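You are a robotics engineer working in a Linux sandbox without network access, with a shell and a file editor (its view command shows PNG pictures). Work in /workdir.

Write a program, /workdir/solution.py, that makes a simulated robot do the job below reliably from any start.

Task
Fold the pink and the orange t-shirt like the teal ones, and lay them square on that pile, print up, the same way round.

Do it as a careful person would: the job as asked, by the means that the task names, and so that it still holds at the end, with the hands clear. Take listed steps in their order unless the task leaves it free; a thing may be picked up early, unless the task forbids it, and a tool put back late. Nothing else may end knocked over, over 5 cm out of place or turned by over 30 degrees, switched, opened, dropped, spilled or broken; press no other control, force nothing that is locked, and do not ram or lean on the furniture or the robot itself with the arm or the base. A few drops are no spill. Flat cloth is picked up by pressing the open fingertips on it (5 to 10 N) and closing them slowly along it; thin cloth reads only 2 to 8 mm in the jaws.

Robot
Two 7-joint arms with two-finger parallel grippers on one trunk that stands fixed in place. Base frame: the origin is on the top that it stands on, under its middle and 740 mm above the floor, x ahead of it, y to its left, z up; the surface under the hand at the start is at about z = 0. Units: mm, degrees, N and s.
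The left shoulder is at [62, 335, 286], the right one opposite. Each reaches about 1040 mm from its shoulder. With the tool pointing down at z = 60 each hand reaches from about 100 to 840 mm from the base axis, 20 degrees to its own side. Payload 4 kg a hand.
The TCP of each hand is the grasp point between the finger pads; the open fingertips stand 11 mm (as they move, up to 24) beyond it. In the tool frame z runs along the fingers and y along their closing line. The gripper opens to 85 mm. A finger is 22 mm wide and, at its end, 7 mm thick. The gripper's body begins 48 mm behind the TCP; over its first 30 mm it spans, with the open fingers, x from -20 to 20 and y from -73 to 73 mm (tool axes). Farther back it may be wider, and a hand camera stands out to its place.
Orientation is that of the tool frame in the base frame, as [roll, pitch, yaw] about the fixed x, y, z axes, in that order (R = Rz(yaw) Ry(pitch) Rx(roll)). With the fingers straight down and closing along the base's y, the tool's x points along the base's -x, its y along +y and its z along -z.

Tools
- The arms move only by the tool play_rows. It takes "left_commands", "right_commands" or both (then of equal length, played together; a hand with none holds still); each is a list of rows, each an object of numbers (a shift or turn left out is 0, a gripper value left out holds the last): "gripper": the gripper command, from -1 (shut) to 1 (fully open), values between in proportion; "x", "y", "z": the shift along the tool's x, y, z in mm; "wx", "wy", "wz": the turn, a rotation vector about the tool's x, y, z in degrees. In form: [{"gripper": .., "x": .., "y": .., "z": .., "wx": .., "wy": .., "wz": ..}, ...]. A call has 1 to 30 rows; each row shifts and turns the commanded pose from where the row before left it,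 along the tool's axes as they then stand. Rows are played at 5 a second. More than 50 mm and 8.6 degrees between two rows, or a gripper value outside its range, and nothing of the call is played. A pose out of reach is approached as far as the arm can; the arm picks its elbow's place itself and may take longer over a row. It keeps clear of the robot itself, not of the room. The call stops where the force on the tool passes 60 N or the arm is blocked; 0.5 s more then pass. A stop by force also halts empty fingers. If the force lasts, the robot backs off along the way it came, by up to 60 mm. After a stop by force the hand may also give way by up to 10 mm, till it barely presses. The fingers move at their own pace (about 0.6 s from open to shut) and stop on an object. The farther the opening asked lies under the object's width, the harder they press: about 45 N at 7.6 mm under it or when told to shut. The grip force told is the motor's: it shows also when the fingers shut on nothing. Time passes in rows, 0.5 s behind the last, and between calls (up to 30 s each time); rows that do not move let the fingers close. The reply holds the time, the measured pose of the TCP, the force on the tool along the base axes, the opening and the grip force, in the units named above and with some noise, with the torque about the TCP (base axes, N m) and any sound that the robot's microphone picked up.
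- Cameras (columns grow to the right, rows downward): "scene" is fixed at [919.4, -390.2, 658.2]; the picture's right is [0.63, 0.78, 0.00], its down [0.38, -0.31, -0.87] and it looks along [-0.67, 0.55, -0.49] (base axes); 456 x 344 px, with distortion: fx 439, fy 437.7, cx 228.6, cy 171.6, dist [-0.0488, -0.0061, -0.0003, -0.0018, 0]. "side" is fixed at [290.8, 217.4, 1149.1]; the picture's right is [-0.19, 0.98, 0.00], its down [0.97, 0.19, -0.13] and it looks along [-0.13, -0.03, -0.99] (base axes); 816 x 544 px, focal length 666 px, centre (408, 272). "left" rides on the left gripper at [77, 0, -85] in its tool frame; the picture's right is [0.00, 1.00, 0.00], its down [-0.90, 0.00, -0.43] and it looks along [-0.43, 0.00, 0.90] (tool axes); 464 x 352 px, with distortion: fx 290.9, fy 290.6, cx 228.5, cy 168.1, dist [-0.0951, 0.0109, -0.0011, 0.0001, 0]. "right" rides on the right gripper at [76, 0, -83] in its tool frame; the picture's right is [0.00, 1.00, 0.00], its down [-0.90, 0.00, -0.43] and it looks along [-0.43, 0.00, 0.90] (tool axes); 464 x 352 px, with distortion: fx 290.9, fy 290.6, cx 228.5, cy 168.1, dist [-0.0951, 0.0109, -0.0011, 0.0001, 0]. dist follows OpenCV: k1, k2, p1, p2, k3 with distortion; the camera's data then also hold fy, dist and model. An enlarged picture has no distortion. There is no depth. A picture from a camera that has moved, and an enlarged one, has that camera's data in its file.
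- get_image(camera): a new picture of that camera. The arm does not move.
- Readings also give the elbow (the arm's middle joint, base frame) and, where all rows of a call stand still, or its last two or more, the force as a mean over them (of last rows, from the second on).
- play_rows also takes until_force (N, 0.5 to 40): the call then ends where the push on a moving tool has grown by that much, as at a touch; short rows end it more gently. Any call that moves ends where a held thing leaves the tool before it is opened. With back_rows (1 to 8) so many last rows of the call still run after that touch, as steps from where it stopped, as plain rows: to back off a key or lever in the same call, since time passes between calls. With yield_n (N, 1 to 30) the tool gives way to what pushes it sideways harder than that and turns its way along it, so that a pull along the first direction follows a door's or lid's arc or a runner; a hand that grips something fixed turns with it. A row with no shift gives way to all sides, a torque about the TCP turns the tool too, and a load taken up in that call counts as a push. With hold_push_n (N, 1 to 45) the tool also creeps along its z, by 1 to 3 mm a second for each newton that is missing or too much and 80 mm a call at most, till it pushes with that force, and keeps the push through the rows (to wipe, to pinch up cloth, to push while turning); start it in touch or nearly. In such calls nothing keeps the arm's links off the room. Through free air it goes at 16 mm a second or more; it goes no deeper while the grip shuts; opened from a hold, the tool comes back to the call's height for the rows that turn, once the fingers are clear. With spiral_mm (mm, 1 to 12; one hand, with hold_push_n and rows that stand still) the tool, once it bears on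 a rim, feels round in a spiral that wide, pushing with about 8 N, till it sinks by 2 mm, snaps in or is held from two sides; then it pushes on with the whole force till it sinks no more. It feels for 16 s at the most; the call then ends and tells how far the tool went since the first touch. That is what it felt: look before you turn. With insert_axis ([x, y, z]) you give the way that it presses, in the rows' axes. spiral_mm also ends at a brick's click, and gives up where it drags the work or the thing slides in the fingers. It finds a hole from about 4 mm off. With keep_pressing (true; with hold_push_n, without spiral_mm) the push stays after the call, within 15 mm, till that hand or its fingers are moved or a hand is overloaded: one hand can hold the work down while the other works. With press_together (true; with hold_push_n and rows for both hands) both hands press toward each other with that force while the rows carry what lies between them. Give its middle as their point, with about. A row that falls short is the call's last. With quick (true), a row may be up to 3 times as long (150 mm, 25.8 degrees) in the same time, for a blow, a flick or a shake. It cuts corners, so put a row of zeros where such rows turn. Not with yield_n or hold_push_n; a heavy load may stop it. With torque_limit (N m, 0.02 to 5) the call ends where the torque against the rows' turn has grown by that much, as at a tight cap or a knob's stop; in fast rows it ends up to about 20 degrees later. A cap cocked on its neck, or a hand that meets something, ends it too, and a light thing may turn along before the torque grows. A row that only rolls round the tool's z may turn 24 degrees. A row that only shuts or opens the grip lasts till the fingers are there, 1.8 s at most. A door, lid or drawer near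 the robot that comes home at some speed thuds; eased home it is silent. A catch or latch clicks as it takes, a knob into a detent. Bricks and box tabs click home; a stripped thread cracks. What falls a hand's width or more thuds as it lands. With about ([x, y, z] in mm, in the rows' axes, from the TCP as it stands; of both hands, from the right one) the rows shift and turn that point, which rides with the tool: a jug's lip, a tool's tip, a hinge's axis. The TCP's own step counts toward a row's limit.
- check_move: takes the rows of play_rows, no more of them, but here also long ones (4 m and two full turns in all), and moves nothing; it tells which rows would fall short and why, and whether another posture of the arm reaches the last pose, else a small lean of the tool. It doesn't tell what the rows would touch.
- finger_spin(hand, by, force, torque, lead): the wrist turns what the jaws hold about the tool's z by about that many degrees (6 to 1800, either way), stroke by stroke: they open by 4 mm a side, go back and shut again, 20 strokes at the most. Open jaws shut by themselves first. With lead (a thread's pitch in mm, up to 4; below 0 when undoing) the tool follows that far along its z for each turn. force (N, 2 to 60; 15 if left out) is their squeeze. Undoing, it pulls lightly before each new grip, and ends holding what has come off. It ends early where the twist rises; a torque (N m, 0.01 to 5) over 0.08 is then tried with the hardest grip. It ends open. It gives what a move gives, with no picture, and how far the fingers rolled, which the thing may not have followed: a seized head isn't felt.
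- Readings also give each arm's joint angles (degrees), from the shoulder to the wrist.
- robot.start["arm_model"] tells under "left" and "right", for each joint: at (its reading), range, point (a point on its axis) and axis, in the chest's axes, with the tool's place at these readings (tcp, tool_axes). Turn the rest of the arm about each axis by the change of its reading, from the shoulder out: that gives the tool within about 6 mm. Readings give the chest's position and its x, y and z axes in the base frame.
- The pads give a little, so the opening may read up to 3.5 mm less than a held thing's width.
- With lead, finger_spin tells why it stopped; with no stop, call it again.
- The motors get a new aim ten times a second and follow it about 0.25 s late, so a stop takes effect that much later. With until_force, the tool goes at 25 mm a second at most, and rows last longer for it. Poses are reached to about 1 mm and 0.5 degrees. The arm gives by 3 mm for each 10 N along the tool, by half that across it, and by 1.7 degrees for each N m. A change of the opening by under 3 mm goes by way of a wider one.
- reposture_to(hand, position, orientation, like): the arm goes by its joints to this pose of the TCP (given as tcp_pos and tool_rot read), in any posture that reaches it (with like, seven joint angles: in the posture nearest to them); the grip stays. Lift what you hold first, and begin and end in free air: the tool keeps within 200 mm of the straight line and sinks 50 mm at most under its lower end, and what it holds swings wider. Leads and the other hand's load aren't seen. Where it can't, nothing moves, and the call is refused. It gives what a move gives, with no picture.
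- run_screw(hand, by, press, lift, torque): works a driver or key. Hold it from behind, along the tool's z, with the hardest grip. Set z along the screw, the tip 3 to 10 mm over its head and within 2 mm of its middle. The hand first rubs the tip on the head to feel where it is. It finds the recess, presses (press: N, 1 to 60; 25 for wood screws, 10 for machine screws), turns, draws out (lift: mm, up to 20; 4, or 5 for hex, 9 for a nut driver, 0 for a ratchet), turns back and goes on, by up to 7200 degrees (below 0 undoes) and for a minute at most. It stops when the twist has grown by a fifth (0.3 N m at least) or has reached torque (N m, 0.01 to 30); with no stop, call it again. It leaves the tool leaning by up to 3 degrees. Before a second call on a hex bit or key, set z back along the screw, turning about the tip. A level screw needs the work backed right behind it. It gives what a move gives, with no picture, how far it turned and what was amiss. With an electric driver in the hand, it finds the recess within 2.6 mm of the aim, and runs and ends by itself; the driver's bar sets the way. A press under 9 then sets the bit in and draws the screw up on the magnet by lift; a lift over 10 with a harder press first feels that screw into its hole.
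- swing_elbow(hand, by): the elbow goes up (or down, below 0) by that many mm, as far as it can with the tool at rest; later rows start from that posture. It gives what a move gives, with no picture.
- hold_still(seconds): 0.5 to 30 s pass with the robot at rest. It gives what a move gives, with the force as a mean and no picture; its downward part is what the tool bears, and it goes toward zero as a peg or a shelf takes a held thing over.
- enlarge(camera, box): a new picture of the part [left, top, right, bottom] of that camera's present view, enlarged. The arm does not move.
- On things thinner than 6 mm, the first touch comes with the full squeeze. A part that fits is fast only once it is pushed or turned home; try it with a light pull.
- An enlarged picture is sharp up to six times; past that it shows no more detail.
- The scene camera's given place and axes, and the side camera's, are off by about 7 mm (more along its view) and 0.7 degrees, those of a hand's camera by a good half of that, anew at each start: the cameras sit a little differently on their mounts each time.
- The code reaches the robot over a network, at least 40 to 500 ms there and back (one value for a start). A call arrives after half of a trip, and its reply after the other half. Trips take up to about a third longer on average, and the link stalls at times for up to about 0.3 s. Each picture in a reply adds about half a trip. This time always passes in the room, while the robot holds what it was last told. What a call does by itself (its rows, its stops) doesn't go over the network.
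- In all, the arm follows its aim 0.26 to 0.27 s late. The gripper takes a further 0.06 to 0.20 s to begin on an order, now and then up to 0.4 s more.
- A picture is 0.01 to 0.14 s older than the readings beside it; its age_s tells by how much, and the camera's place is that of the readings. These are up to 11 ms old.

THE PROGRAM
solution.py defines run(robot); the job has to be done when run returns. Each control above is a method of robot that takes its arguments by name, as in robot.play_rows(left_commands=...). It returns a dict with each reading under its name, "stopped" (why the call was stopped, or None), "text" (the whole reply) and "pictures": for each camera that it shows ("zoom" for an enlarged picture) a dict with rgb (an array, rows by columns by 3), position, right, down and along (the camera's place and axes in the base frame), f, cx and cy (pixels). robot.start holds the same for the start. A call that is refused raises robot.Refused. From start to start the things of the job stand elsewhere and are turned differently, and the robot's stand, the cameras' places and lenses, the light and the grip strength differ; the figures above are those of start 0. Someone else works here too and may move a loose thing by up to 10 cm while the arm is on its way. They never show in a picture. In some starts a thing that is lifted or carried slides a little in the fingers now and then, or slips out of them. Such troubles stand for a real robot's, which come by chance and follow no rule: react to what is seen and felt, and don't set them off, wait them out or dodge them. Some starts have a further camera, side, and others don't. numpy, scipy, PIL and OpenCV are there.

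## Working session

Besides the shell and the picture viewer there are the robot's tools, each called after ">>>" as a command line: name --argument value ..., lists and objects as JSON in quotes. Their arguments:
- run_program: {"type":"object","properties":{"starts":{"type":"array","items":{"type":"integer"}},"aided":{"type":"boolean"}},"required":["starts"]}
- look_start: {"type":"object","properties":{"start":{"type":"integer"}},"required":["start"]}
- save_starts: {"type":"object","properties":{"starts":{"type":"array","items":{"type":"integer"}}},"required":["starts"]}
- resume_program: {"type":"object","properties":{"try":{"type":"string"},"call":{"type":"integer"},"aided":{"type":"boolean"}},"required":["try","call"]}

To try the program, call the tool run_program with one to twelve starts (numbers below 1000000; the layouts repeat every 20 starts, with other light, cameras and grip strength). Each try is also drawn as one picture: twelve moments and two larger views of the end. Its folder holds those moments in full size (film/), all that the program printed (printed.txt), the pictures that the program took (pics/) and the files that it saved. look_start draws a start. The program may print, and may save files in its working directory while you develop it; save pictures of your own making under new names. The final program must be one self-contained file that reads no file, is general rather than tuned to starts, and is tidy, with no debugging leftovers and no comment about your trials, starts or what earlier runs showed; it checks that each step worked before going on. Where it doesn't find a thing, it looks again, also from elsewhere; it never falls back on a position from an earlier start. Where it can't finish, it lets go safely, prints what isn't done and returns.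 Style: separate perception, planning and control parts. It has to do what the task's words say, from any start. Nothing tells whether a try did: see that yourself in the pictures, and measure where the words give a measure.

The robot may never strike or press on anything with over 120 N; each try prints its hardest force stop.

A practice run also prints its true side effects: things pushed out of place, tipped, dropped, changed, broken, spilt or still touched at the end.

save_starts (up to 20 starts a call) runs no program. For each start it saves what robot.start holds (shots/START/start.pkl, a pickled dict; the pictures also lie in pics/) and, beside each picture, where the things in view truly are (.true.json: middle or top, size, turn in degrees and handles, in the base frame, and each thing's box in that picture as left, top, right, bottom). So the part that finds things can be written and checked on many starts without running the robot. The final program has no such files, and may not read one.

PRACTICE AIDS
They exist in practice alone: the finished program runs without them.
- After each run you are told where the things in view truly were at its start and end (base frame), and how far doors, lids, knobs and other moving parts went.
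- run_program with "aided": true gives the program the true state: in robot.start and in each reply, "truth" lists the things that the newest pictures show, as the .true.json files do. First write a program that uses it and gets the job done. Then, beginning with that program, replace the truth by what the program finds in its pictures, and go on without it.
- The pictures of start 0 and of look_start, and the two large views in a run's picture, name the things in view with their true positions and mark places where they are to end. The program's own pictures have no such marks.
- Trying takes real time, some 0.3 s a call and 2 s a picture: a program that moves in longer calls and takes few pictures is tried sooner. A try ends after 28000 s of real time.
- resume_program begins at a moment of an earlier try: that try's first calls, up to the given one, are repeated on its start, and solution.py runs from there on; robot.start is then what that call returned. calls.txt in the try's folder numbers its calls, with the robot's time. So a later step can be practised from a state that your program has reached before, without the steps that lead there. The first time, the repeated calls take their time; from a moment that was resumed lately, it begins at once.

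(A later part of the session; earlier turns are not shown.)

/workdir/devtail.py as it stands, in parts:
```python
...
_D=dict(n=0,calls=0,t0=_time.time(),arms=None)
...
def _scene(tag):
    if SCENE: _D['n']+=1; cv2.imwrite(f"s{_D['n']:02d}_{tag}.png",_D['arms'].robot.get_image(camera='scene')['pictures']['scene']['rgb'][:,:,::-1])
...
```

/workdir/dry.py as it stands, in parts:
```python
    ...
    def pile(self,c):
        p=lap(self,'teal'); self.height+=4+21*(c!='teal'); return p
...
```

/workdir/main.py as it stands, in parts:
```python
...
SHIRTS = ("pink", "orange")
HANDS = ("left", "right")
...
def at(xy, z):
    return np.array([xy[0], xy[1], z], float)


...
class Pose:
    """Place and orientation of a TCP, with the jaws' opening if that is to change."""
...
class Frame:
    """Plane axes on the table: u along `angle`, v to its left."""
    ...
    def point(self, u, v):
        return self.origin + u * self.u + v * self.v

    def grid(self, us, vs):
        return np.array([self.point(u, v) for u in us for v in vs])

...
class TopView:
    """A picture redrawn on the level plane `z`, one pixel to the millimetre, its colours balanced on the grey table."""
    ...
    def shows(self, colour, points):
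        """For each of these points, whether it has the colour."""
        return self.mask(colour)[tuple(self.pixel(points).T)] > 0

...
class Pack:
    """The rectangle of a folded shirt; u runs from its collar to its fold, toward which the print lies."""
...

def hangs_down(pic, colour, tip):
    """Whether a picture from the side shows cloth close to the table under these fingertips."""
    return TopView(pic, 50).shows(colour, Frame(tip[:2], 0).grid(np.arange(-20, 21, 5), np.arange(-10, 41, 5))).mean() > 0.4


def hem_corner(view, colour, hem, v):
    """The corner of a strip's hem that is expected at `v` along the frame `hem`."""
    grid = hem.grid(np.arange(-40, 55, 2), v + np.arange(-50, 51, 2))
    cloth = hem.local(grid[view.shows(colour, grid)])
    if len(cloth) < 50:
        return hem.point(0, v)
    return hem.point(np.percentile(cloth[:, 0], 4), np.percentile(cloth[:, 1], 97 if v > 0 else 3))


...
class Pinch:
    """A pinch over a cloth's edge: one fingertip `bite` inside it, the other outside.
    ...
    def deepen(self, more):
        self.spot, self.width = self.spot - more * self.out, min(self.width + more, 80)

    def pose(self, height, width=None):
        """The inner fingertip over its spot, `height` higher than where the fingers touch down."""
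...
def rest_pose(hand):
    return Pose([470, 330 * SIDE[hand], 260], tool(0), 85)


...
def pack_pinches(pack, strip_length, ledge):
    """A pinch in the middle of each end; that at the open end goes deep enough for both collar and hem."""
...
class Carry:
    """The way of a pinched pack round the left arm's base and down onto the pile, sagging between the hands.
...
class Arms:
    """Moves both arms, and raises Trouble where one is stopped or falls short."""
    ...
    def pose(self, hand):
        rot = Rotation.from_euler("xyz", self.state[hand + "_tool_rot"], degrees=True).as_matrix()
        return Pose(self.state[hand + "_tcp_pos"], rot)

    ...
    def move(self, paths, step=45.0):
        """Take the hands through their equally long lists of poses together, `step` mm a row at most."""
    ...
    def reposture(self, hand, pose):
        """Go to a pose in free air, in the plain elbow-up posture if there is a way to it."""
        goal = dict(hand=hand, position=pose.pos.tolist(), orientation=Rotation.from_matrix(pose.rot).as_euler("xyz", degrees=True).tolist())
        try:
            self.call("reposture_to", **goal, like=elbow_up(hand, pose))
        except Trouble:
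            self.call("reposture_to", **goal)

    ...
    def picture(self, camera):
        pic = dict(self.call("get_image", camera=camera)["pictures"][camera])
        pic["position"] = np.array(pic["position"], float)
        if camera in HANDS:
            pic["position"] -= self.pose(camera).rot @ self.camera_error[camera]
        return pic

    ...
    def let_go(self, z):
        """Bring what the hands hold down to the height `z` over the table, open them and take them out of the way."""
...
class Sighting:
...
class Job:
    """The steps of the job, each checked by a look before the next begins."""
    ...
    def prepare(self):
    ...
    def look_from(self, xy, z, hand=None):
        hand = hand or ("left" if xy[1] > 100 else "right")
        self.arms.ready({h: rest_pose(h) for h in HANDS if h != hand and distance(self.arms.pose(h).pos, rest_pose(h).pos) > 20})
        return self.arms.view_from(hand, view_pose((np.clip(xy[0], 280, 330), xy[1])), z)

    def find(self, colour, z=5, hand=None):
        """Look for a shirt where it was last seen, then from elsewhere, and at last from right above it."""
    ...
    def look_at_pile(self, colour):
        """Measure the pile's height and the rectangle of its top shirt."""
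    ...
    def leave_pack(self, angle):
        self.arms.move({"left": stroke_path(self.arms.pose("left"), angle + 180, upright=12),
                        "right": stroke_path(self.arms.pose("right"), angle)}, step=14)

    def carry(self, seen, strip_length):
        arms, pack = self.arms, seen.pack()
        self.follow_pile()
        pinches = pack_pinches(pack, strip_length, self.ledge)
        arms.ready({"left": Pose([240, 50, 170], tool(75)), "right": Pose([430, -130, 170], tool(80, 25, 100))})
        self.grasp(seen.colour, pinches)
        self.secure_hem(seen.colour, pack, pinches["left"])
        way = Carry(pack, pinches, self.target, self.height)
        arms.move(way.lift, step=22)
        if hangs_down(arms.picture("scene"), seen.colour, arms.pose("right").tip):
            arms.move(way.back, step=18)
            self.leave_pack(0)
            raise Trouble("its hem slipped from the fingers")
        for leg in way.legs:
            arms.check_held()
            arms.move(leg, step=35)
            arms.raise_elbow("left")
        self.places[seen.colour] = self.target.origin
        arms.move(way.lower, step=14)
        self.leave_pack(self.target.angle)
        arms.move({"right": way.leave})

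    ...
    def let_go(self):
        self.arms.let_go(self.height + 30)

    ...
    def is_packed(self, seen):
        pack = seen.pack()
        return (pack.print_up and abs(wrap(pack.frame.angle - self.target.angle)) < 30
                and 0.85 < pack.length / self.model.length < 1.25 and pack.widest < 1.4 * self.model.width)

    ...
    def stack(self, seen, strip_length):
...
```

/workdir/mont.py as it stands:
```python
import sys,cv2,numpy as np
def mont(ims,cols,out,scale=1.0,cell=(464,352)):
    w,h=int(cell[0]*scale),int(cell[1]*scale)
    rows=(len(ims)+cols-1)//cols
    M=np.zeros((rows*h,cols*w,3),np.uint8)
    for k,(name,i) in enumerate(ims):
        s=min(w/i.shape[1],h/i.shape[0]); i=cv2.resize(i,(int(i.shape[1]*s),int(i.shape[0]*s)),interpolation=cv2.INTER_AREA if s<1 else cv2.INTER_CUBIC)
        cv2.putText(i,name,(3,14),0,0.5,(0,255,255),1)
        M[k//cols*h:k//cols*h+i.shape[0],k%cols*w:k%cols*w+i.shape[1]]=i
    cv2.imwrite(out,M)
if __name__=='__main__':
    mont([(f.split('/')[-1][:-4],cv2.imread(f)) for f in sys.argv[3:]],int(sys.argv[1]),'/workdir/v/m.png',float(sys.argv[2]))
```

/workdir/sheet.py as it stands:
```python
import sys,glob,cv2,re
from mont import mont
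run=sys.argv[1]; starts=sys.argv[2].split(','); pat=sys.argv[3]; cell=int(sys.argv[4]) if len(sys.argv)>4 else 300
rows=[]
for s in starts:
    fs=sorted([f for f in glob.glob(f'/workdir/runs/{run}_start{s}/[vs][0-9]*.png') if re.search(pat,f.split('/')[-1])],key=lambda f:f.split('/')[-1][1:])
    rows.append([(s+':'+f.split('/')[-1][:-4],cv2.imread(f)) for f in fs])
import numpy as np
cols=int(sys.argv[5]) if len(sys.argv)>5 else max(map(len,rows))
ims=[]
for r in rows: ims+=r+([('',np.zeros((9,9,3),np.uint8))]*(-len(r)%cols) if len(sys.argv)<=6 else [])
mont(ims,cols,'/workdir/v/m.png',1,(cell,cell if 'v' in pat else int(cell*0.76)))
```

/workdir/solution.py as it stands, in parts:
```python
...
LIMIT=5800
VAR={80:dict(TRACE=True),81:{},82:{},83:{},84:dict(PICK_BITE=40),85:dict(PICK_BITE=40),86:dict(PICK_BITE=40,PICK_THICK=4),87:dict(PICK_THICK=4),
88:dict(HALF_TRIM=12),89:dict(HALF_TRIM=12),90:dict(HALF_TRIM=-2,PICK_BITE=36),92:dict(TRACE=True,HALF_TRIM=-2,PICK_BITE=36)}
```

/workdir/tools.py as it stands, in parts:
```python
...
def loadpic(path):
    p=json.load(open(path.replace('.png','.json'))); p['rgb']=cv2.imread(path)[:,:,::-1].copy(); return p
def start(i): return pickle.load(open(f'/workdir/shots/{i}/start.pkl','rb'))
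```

View /workdir/v/m.png

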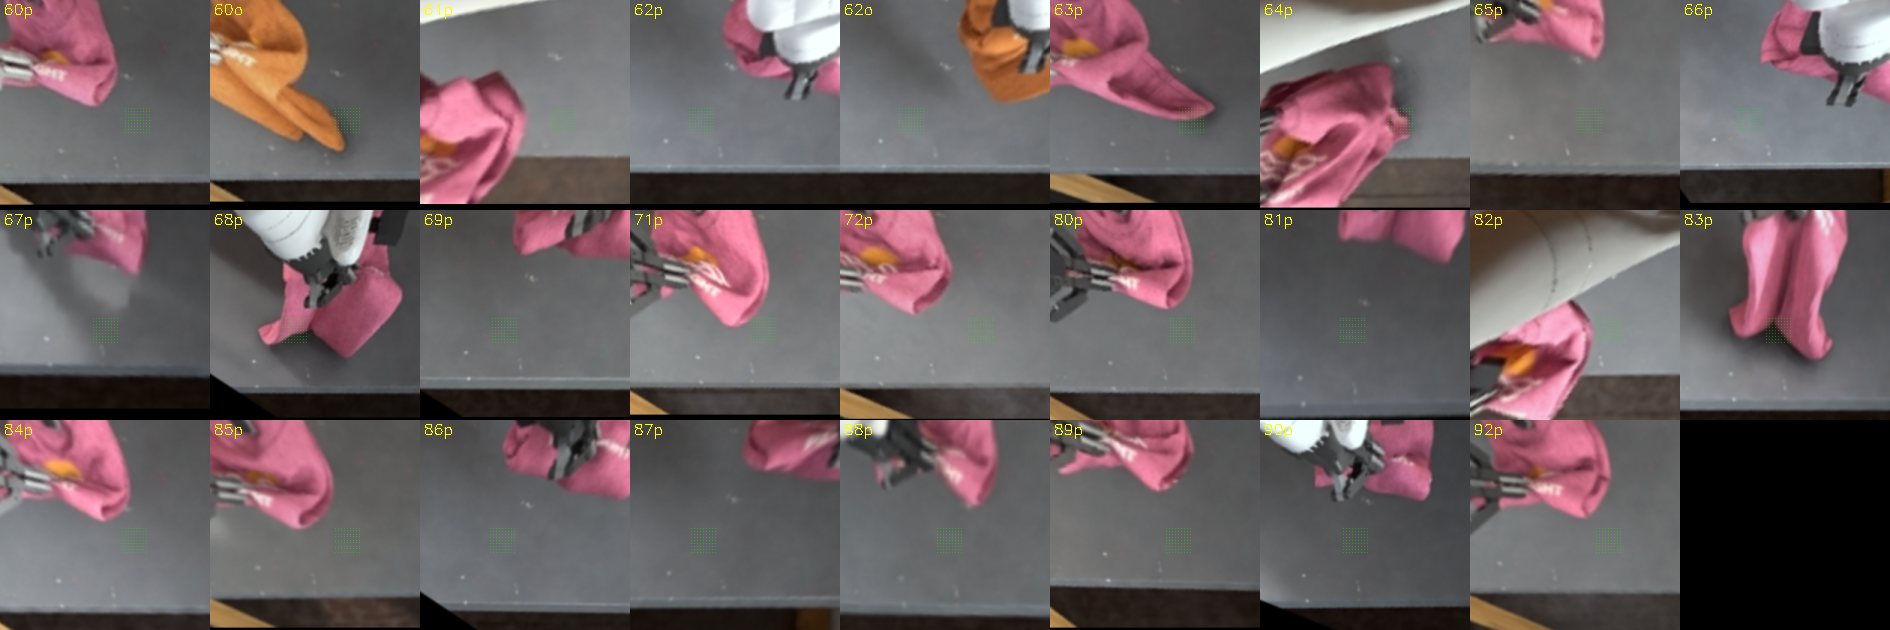

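```bash
cd /workdir && python3 - <<'EOF'
s=open('main.py').read()
i=s.index('def hangs_down'); j=s.index('def hem_corner')
s=s[:i]+'''def hanging_area(pic, colour, middle):
    """How much cloth (square mm) a slanting view shows below the room that a pack held about `middle` takes up."""
    table = Frame(middle[:2], 0).grid(np.arange(-40, 121, 4), np.arange(-100, 101, 4))
    heights = middle[2] + np.arange(-65, 41, 15)[:, None, None]
    sight = table + (pic["position"][:2] - table) * heights / pic["position"][2] - middle[:2]
    clear = (abs(sight) > (95, 100)).any(2).all(0)
    return 16 * (TopView(pic, 0).shows(colour, table) & clear).sum()


'''+s[j:]
a='''        if hangs_down(arms.picture("scene"), seen.colour, arms.pose("right").tip):
'''
assert a in s
s=s.replace(a,'''        if hanging_area(arms.picture("scene"), seen.colour, np.mean([arms.pose(h).tip for h in HANDS], 0)) > 500:
''')
open('main.py','w').write(s)
EOF
cat > t_hang.py <<'EOF'
import numpy as np, main as M, glob, json, re, cv2
from tools import loadpic
BAD={'60o','62o','63p','64p','68p','83p'}
for run in ('020','021'):
  for d in sorted(glob.glob(f'runs/{run}_start*')):
    fs=sorted(glob.glob(d+'/pics/*_scene.png')); log=open(d+'/log.txt').read()
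    packs=re.findall(r'  pack \[\s*(\S+)\s+(\S+?)\s*\].*\n(?:      .*\n|  WARN.*\n)*.*pile.* h(\d+)',log)
    for f,c,pk in zip(fs[2::2],('pink','orange'),packs):
        n=d[-2:]+c[0]
        if n=='71o': continue
        p=loadpic(f); p['position']=np.array(p['position']); mid=np.array([float(pk[0])+54,float(pk[1])+20,int(pk[2])+150])
        print(n+'!'*(n in BAD),M.hanging_area(p,c,mid),M.hanging_area(p,c,mid+[0,0,15]),end=' | ')
EOF
python3 t_hang.py
```

```text
60p 0 0 | 60o! 6880 7968 | 61p 0 496 | 62p 0 0 | 62o! 0 16 | 63p! 3056 4080 | 64p! 4176 6672 | 65p 0 0 | 65o 0 0 | 66p 0 0 | 67p 0 0 | 67o 0 0 | 68p! 7712 8976 | 68o 0 0 | 69p 0 0 | 71p 0 48 | 72p 0 0 | 80p 0 0 | 80o 0 0 | 81p 0 0 | 81o 0 0 | 82p 0 0 | 82o 0 0 | 83p! 13024 13584 | 83o 0 0 | 84p 0 0 | 84o 0 0 | 85p 0 0 | 85o 0 0 | 86p 0 0 | 86o 0 0 | 87p 0 0 | 87o 0 0 | 88p 0 0 | 88o 0 0 | 89p 0 0 | 89o 0 0 | 90p 0 0 | 90o 0 0 | 92p 0 0 | 92o 0 0 | 
```

```bash
cd /workdir && sed -i 's/for h in HANDS\], 0)) > 500:/for h in HANDS], 0)) > 1500:/' main.py && cat > dry.py <<'EOF'
TRACE=True; LIMIT=900; SCENE=False; VAR={}
def ENTRY(robot):
    import os,re
    k=int(re.search(r'start(\d+)',os.getcwd()).group(1)); rng=np.random.default_rng(k)
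    def rect(cx,cy,a):
        m=np.zeros((900,900),np.uint8); m[100:316,100:278]=1
        o=cv2.findContours(m,0,1)[0][0][:,0,::-1]-np.array([208,189.]); f=Frame([cx,cy],a)
        return np.array([f.point(*p) for p in o])
    class V:
        def shows_print(self,pts): return (pts[:,0]>pts[:,0].mean()+30)
    def fake(self,c,z=5,hand=None):
        self.look_from(np.array([375,-40]),z,hand); return Sighting(V(),c,rect(375+rng.uniform(-10,10),-40,rng.uniform(-5,5)))
    sub=Arms.subdivide
    def lifted(self,paths,step):
        return sub(self,{h:[Pose(at(p.pos,max(p.pos[2],75 if p.pos[0]>130 or p.pos[1]<400 else 100)),p.rot,p.width) for p in paths[h]] for h in paths},step)
    Arms.subdivide=lifted
    Arms.pinch=lambda self,p: self.move({h:[q.pose(0),q.pose(0,5)] for h,q in p.items()})
    Pinch.finds_edge=lambda *a: True
    Pack.hem_stayed=lambda *a: False
    hang=[k%2==1]
    globals()['hanging_area']=lambda *a: 9999*(bool(hang) and hang.pop())
    lap=Job.look_at_pile
    job=Job(robot); job.prepare(); Job.find=fake
    H=[job.height,job.height,76,76,76,105] if k%2==0 else [job.height]*3+[76,76,76,105]
    def pile(self,c):
        self.height=H.pop(0) if c=='teal' else 76; self.arms.reposture('left',rest_pose('left')); return self.model
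    Job.look_at_pile=pile
    for c in SHIRTS:
        job.stack(Sighting(V(),c,rect(rng.uniform(272,292),rng.uniform(-20,20),rng.uniform(-6,6))),437)
EOF
cat main.py devtail.py dry.py > solution.py
```

```text
(no output)
```

>>> run_program --starts '[0,1,2,3,4,5,6,7,8,12,32,10]'

```text
start 0: the program ran to its end; ended at 189 s after 71 calls; force stops 0; side effects: none; picture: runs/022_start0/film.png
truly, at the start (base frame, mm): pink t-shirt middle [233.0, -104.0, 9.0]; orange t-shirt middle [260.0, 602.0, 9.0]
truly, at the end (base frame, mm): pink t-shirt middle [233.0, -104.0, 9.0]; orange t-shirt middle [260.0, 602.0, 9.0]

start 1: the program ran to its end; ended at 238 s after 90 calls; force stops 0; side effects: none; picture: runs/022_start1/film.png
truly, at the start (base frame, mm): pink t-shirt middle [267.0, -198.0, 9.0]; orange t-shirt middle [259.0, 602.0, 9.0]
truly, at the end (base frame, mm): pink t-shirt middle [267.0, -198.0, 9.0]; orange t-shirt middle [259.0, 602.0, 9.0]

start 2: the program ran to its end; ended at 205 s after 71 calls; force stops 0; side effects: none; picture: runs/022_start2/film.png
truly, at the start (base frame, mm): pink t-shirt middle [249.0, -172.0, 9.0]; orange t-shirt middle [259.0, 602.0, 9.0]
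truly, at the end (base frame, mm): pink t-shirt middle [249.0, -172.0, 9.0]; orange t-shirt middle [259.0, 602.0, 9.0]

start 3: the program ran to its end; ended at 255 s after 90 calls; force stops 0; side effects: none; picture: runs/022_start3/film.png
truly, at the start (base frame, mm): pink t-shirt middle [263.0, -210.0, 9.0]; orange t-shirt middle [260.0, 602.0, 9.0]
truly, at the end (base frame, mm): pink t-shirt middle [263.0, -210.0, 9.0]; orange t-shirt middle [260.0, 602.0, 9.0]

start 4: the program ran to its end; ended at 205 s after 71 calls; force stops 0; side effects: none; picture: runs/022_start4/film.png
truly, at the start (base frame, mm): pink t-shirt middle [272.0, -194.0, 9.0]; orange t-shirt middle [260.0, 602.0, 9.0]
truly, at the end (base frame, mm): pink t-shirt middle [272.0, -194.0, 9.0]; orange t-shirt middle [260.0, 602.0, 9.0]

start 5: the program ran to its end; ended at 238 s after 90 calls; force stops 0; side effects: none; picture: runs/022_start5/film.png
truly, at the start (base frame, mm): pink t-shirt middle [251.0, -142.0, 9.0]; orange t-shirt middle [259.0, 602.0, 9.0]
truly, at the end (base frame, mm): pink t-shirt middle [251.0, -142.0, 9.0]; orange t-shirt middle [259.0, 602.0, 9.0]

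start 6: the program ran to its end; ended at 181 s after 71 calls; force stops 0; side effects: none; picture: runs/022_start6/film.png
truly, at the start (base frame, mm): pink t-shirt middle [284.0, -200.0, 9.0]; orange t-shirt middle [260.0, 602.0, 9.0]
truly, at the end (base frame, mm): pink t-shirt middle [284.0, -200.0, 9.0]; orange t-shirt middle [260.0, 602.0, 9.0]

start 7: the program ran to its end; ended at 245 s after 90 calls; force stops 0; side effects: none; picture: runs/022_start7/film.png
truly, at the start (base frame, mm): pink t-shirt middle [295.0, -213.0, 9.0]; orange t-shirt middle [259.0, 602.0, 9.0]
truly, at the end (base frame, mm): pink t-shirt middle [295.0, -213.0, 9.0]; orange t-shirt middle [259.0, 602.0, 9.0]

start 8: the program ran to its end; ended at 205 s after 71 calls; force stops 0; side effects: none; picture: runs/022_start8/film.png
truly, at the start (base frame, mm): pink t-shirt middle [267.0, -206.0, 9.0]; orange t-shirt middle [260.0, 602.0, 9.0]
truly, at the end (base frame, mm): pink t-shirt middle [267.0, -206.0, 9.0]; orange t-shirt middle [260.0, 602.0, 9.0]

start 12: the program ran to its end; ended at 189 s after 71 calls; force stops 0; side effects: none; picture: runs/022_start12/film.png
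truly, at the start (base frame, mm): pink t-shirt middle [247.0, -192.0, 9.0]; orange t-shirt middle [259.0, 552.0, 9.0]
truly, at the end (base frame, mm): pink t-shirt middle [247.0, -192.0, 9.0]; orange t-shirt middle [259.0, 552.0, 9.0]

start 32: the program ran to its end; ended at 202 s after 71 calls; force stops 0; side effects: none; picture: runs/022_start32/film.png
truly, at the start (base frame, mm): pink t-shirt middle [247.0, -192.0, 9.0]; orange t-shirt middle [260.0, 552.0, 9.0]
truly, at the end (base frame, mm): pink t-shirt middle [247.0, -192.0, 9.0]; orange t-shirt middle [260.0, 552.0, 9.0]

start 10: the program ran to its end; ended at 183 s after 71 calls; force stops 0; side effects: none; picture: runs/022_start10/film.png
truly, at the start (base frame, mm): pink t-shirt middle [245.0, -183.0, 9.0]; orange t-shirt middle [260.0, 602.0, 9.0]
truly, at the end (base frame, mm): pink t-shirt middle [245.0, -183.0, 9.0]; orange t-shirt middle [260.0, 602.0, 9.0]
```

```bash
cd /workdir; grep -hE "WARN|MISS|CRASH|Error" runs/022_start*/log.txt | cut -c1-150 | sed -E 's/MISS (\w+) ([0-9]+) (\[[^]]*\]).*/MISS \1 \2 \3/' | sort | uniq -c | sort -rn | head -30; for s in 0 1 2 3 4 5 6 7 8 12 32 10; do python3 - <<EOF
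import re,numpy as np
q=[eval(m) for m in re.findall(r'play  \|l \[[^]]*\] e\[[^]]*\] q(\[[^]]*\])',open('runs/022_start$s/log.txt').read())]
r=[eval(m) for m in re.findall(r'\|r \[[^]]*\] e\[[^]]*\] q(\[[^]]*\])',open('runs/022_start$s/log.txt').read())]
q=np.array(q); r=np.array(r); print($s,'l',q.min(0),q.max(0),'r',r.min(0),r.max(0))
EOF
done; grep -A26 -m1 "pack \[" runs/022_start1/log.txt | cut -c7-190 | tail -19
```

```text
      3   MISS left 32 [308. -40.  43.]
      2   MISS right 37 [453. -54.  38.]
      1   MISS right 45 [357.  -2.  33.]
      1   MISS right 44 [366.   6.  33.]
      1   MISS right 44 [355.  -7.  33.]
      1   MISS right 43 [456. -61.  33.]
      1   MISS right 43 [450. -58.  33.]
      1   MISS right 43 [371. -29.  33.]
      1   MISS right 43 [369.  -2.  33.]
      1   MISS right 43 [364. -32.  33.]
      1   MISS right 43 [363. -23.  33.]
      1   MISS right 43 [360. -21.  33.]
      1   MISS right 43 [359. -18.  33.]
      1   MISS right 43 [356. -14.  33.]
      1   MISS right 43 [355. -20.  33.]
      1   MISS right 42 [464. -58.  33.]
      1   MISS right 42 [450. -61.  33.]
      1   MISS right 42 [373. -21.  33.]
      1   MISS right 42 [373.  -6.  33.]
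      1   MISS right 42 [368.  -2.  33.]
      1   MISS right 42 [361.  -3.  33.]
      1   MISS right 42 [360.   1.  33.]
      1   MISS right 42 [354.   5.  33.]
      1   MISS right 41 [362.  -3.  33.]
      1   MISS right 41 [359. -26.  33.]
      1   MISS right 41 [359.   2.  33.]
      1   MISS right 41 [354. -20.  33.]
      1   MISS right 41 [354. -13.  33.]
      1   MISS right 40 [361.   7.  33.]
      1   MISS right 40 [355. -25.  33.]
0 l [-122  -13  -31   90  -29   24 -167] [ 93  29  33 134  17  90 122] r [-12 -21 -42  23 -52  12 -58] [ 83  72  56 125  14  98 106]
1 l [-124  -13  -41   90  -30   22 -168] [ 84  34  38 134  18  90 122] r [ -8 -21 -42  21 -51  11 -67] [ 83  72  55 123  19  98 102]
2 l [-123  -13  -30   90  -32   25 -169] [ 90  30  40 134  17  90 123] r [ -6 -20 -38  22 -51  19 -58] [ 84  72  56 120  15  98 104]
3 l [-123  -13  -46   90  -26   23 -169] [ 90  34  27 134  17  91 121] r [ -9 -21 -41  26 -52  13 -67] [ 84  71  54 124  19  98 106]
4 l [-121  -13  -29   90  -30   24 -172] [ 86  30  39 134  17  90 122] r [ -7 -21 -40  27 -52  14 -58] [ 84  71  55 123  15  98 105]
5 l [-121  -14  -42   90  -30   23 -167] [ 86  34  34 134  18  90 123] r [-10 -21 -42  23 -50  11 -67] [ 83  71  54 125  19  98 107]
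6 l [-123  -13  -30   90  -30   24 -170] [ 92  29  35 134  17  91 123] r [ -8 -21 -39  25 -50  17 -58] [ 84  71  56 122  14  98 105]
7 l [-123  -13  -42   90  -29   24 -171] [ 93  34  34 134  18  90 122] r [ -9 -20 -37  24 -50  21 -67] [ 83  72  56 118  19  98 105]
8 l [-121  -13  -32   90  -26   22 -168] [ 84  27  32 134  18  90 122] r [ -6 -21 -41  26 -51  13 -58] [ 84  71  53 122  14  98 102]
12 l [-127  -20  -32   90  -27   22 -166] [ 90  28  40 140  17  90 129] r [ -9 -21 -42  33 -58  12 -59] [ 82  70  50 125  15  98 108]
32 l [-126  -21  -32   90  -26   23 -170] [ 91  29  29 140  18  90 128] r [ -7 -20 -40  32 -58  15 -59] [ 82  71  50 123  15  98 103]
10 l [-125  -14  -25   90  -23   23 -161] [ 93  31  30 134  17  90 124] r [ -9 -21 -42  20 -51  12 -58] [ 83  72  54 125  14  97 106]
94 play  |l [265, 20, 158] e[98, 209, 687] q[75, 17, 14, 119, 7, 39, -146] |r [361, -3, 74] e[362, -369, 574] q[-6, 47, -42, 123, -43, 12, 102]
96 play  |l [310, 14, 214] e[94, 236, 694] q[75, 13, 17, 113, 11, 46, -143] |r [407, -9, 208] e[286, -353, 641] q[-4, 33, -31, 103, -33, 51, 77]
102 play  |l [308, -40, 76] e[117, 98, 635] q[77, 34, 16, 113, 10, 28, -156] |r [453, -52, 74] e[389, -365, 547] q[-5, 52, -25, 97, -29, 48, 92]
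 left 32 [308. -40.  43.] [77.3, 34.2, 16.3, 113.0, 10.4, 27.9, -156.0]
 right 36 [453. -54.  38.] [-5.2, 52.2, -25.3, 96.7, -28.9, 48.4, 92.3]
105 play  |l [284, -39, 169] e[134, 172, 669] q[67, 24, 9, 103, 0, 51, -142] |r [481, -54, 167] e[352, -356, 592] q[-4, 44, -24, 88, -28, 62, 85]
nk shirt: its hem slipped from the fingers.
108 play  |l [280, -39, 263] e[111, 212, 686] q[68, 18, 9, 94, 0, 67, -142] |r [495, -80, 250] e[320, -368, 615] q[-7, 39, -24, 80, -27, 75, 80]
116 repol |l [470, 331, 260] e[178, 336, 688] q[0, 16, 0, 96, 0, 68, 0] |r [495, -80, 250] e[320, -368, 615] q[-7, 39, -24, 80, -27, 75, 80]
120 repor |l [470, 330, 260] e[178, 336, 688] q[0, 16, 0, 96, 0, 68, 0] |r [470, -330, 260] e[179, -336, 687] q[-1, 17, -1, 96, 0, 68, 0]
125 repor |l [470, 330, 260] e[178, 336, 688] q[0, 16, 0, 96, 0, 68, 0] |r [286, -40, 454] e[66, -330, 707] q[44, 1, -23, 82, 19, 89, -66]
126 play  |l [470, 330, 260] e[178, 336, 688] q[0, 16, 0, 96, 0, 68, 0] |r [287, -40, 454] e[66, -328, 705] q[44, 1, -23, 82, 19, 89, -67]
 [383.5 -40.5] -1.9 215x177/177 E215 L437
128 repol |l [470, 330, 260] e[178, 336, 688] q[0, 16, 0, 96, 0, 68, 0] |r [287, -40, 454] e[66, -328, 705] q[44, 1, -23, 82, 19, 89, -67]
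136 repor |l [470, 330, 260] e[178, 336, 688] q[0, 16, 0, 96, 0, 68, 0] |r [430, -130, 170] e[240, -347, 664] q[-4, 26, -19, 109, -24, 47, 83]
144 repol |l [240, 50, 170] e[121, 246, 694] q[57, 14, -1, 119, 1, 47, -133] |r [430, -130, 170] e[240, -347, 664] q[-4, 26, -19, 109, -24, 47, 83]
145 play  |l [289, -35, 102] e[140, 140, 650] q[68, 29, 6, 112, 9, 34, -151] |r [489, -56, 89] e[429, -350, 487] q[-2, 62, -20, 74, -28, 75, 77]
148 play  |l [322, -36, 76] e[164, 116, 636] q[66, 34, 7, 110, 10, 31, -149] |r [465, -57, 75] e[369, -383, 571] q[-8, 48, -29, 106, -32, 33, 100]
 left 50 [320. -38.  25.] [65.5, 33.9, 7.2, 110.4, 9.7, 30.7, -148.9]
```

```bash
cd /workdir && grep -hE "WARN|CRASH|Error|Not done" runs/022_start*/log.txt | cut -c1-150 | sort | uniq -c; grep -h MISS runs/022_start*/log.txt | awk '$3>8' | sed -E 's/.*MISS (\w+) ([0-9]+) \[([^]]*)\].*/\1 \2 \3/' | awk '$5>78' | head; sed -n '128,160p' runs/021_start83/calls.txt | tr '\n' ';'; grep -E "camera|held|pinched l2.4|pack \[" runs/021_start83/log.txt
```

```text
left 20 -50. 545.  81.
left 14 -51. 543.  86.
right 22  99. 535.  80.
left 16 -51. 495.  84.
left 20 -54. 544.  81.
left 17 -53. 544.  83.
left 16 -52. 545.  84.
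128 358.5 s reposture_to;129 360.1 s play_rows;130 360.4 s get_image;131 368.1 s reposture_to;132 373.5 s reposture_to;133 375.0 s play_rows;134 375.4 s get_image;135 383.1 s reposture_to;136 388.0 s reposture_to;137 390.6 s play_rows;138 390.9 s get_image;139 391.9 s get_image;140 393.8 s play_rows;141 395.3 s play_rows;142 396.6 s play_rows;143 399.1 s play_rows;144 405.8 s play_rows;145 406.1 s get_image;146 411.8 s play_rows;147 414.9 s play_rows;148 419.4 s play_rows;149 425.8 s reposture_to;150 427.2 s play_rows;151 427.6 s get_image;152 431.6 s reposture_to;153 434.9 s reposture_to;154 436.8 s play_rows;155 437.2 s get_image;156 438.0 s get_image;157 439.8 s play_rows;158 441.3 s play_rows;159 442.6 s play_rows;160 445.1 s play_rows;  camera left [1.2 2.1 0.4]
  camera right [2.1 3.6 0.8]
121s/311 held 3.0 3.7
  pack [284.9   2.7] -5.3 214x180/182 E209 L439
314s/2460 pinched l2.4(54) r6.0(52)
319s/2686 held 1.9 5.6
406s/3679 held 3.0 3.1
  pack [284.5   1.9] 1.5 211x172/174 E199 L436
599s/5102 held 3.2 7.3
```

```bash
cd /workdir && awk '$2>310 && $2<327' runs/021_start83/calls.txt | tr '\n' ';'; cat > rs.py <<'EOF'
TRACE=True; LIMIT=3000; SCENE=True; VAR={}
def ENTRY(robot):
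    job=Job(robot); arms=job.arms; _D['arms']=arms
    arms.camera_error=dict(left=np.array([1.2,2.1,.4]),right=np.array([2.1,3.6,.8])); job.ledge=469.
    job.places=dict(teal=np.array([11,547.]),pink=np.array([285,3.]))
    pack=type('P',(),dict(frame=Frame([284.9,2.7],-5.3),collar_end=-103,fold_end=106))
    pinches=pack_pinches(pack,439,469); pinches['left'].deepen(-10)
    print('hang',hanging_area(arms.picture('scene'),'pink',np.mean([arms.pose(h).tip for h in HANDS],0)))
    way=Carry(pack,pinches,Frame([11,547],1.5),37)
    for k in range(len(way.back['left'])):
        arms.move({h:way.back[h][k:k+1] for h in HANDS},step=18); _scene('back')
    job.leave_pack(0); job.let_go()
    seen=job.find('pink',18)
    job.model=job.top=job.look_at_pile('teal'); job.target=job.model.frame
    print('packed',job.is_packed(seen))
    if job.is_packed(seen): job.stack(seen,439)
EOF
cat main.py devtail.py rs.py > solution.py; sed -i "s/k=int(re.search(r'start(\\\\d+)',os.getcwd()).group(1))/k=int((re.findall(r'start(\\\\d+)',os.getcwd()) or [0])[0])/" solution.py; grep -n "os.getcwd" solution.py
```

```text
108 311.2 s play_rows;109 313.7 s play_rows;110 315.6 s play_rows;111 315.9 s get_image;112 319.1 s play_rows;113 319.5 s get_image;114 324.5 s play_rows;115 325.7 s swing_elbow;1012:    k=int((re.findall(r'start(\d+)',os.getcwd()) or [0])[0])
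```

>>> resume_program --try "021_start83" --call 112

```text
start 83: the program ran to its end; ended at 478 s after 69 calls; force stops 0; side effects: none; picture: runs/023_start83/film.png
truly, at the start (base frame, mm): pink t-shirt middle [263.0, -210.0, 9.0]; orange t-shirt middle [260.0, 602.0, 9.0]
truly, at the end (base frame, mm): pink t-shirt middle [18.0, 546.0, 56.0]; orange t-shirt middle [260.0, 602.0, 9.0]
```

```bash
cd /workdir; ls runs/023_start83; grep -v "^      " runs/023_start83/log.txt | cut -c1-200; python3 sheet.py 023 83 '[sv].*' 330 6 x
```

```text
calls.txt
film
film.png
log.txt
pics
printed.txt
s01_back.png
s02_back.png
s03_back.png
s04_back.png
s05_back.png
s06_back.png
s10_held.png
s11_held.png
s12_held.png
s13_held.png
solution.py
v07_pack.png
v08_pile.png
v09_peek.png
v14_result.png
VAR 83 None 07:27:56
hang 0
349s/1069 seen pink [267.9 -40.8] -0.1 L213 W173/174
370s/1091 pile [ 10.8 547.3] 1.8 219x180/185 h37 up=True ledge 469
packed True
  pack [371.5 -41. ] 0.0 219x172/174 E209 L439
392s/1113 pile [ 10.9 546.5] 1.2 218x179/184 h38 up=True ledge 469
420s/1205 pinched l7.8(64) r4.4(52)
  came
426s/1297 held 4.3 4.4
434s/1385 held 3.9 4.4
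439s/1461 held 3.9 4.4
444s/1529 held 3.9 4.4
477s/1674 result [ 10.6 549.3] -2.8 222x174/178 h71 up=True ledge 469
Done: the pink shirt lies on the pile, 222 x 174 mm (the teal one: 219 x 180), 2 mm off its middle and turned by -5 degrees.
```

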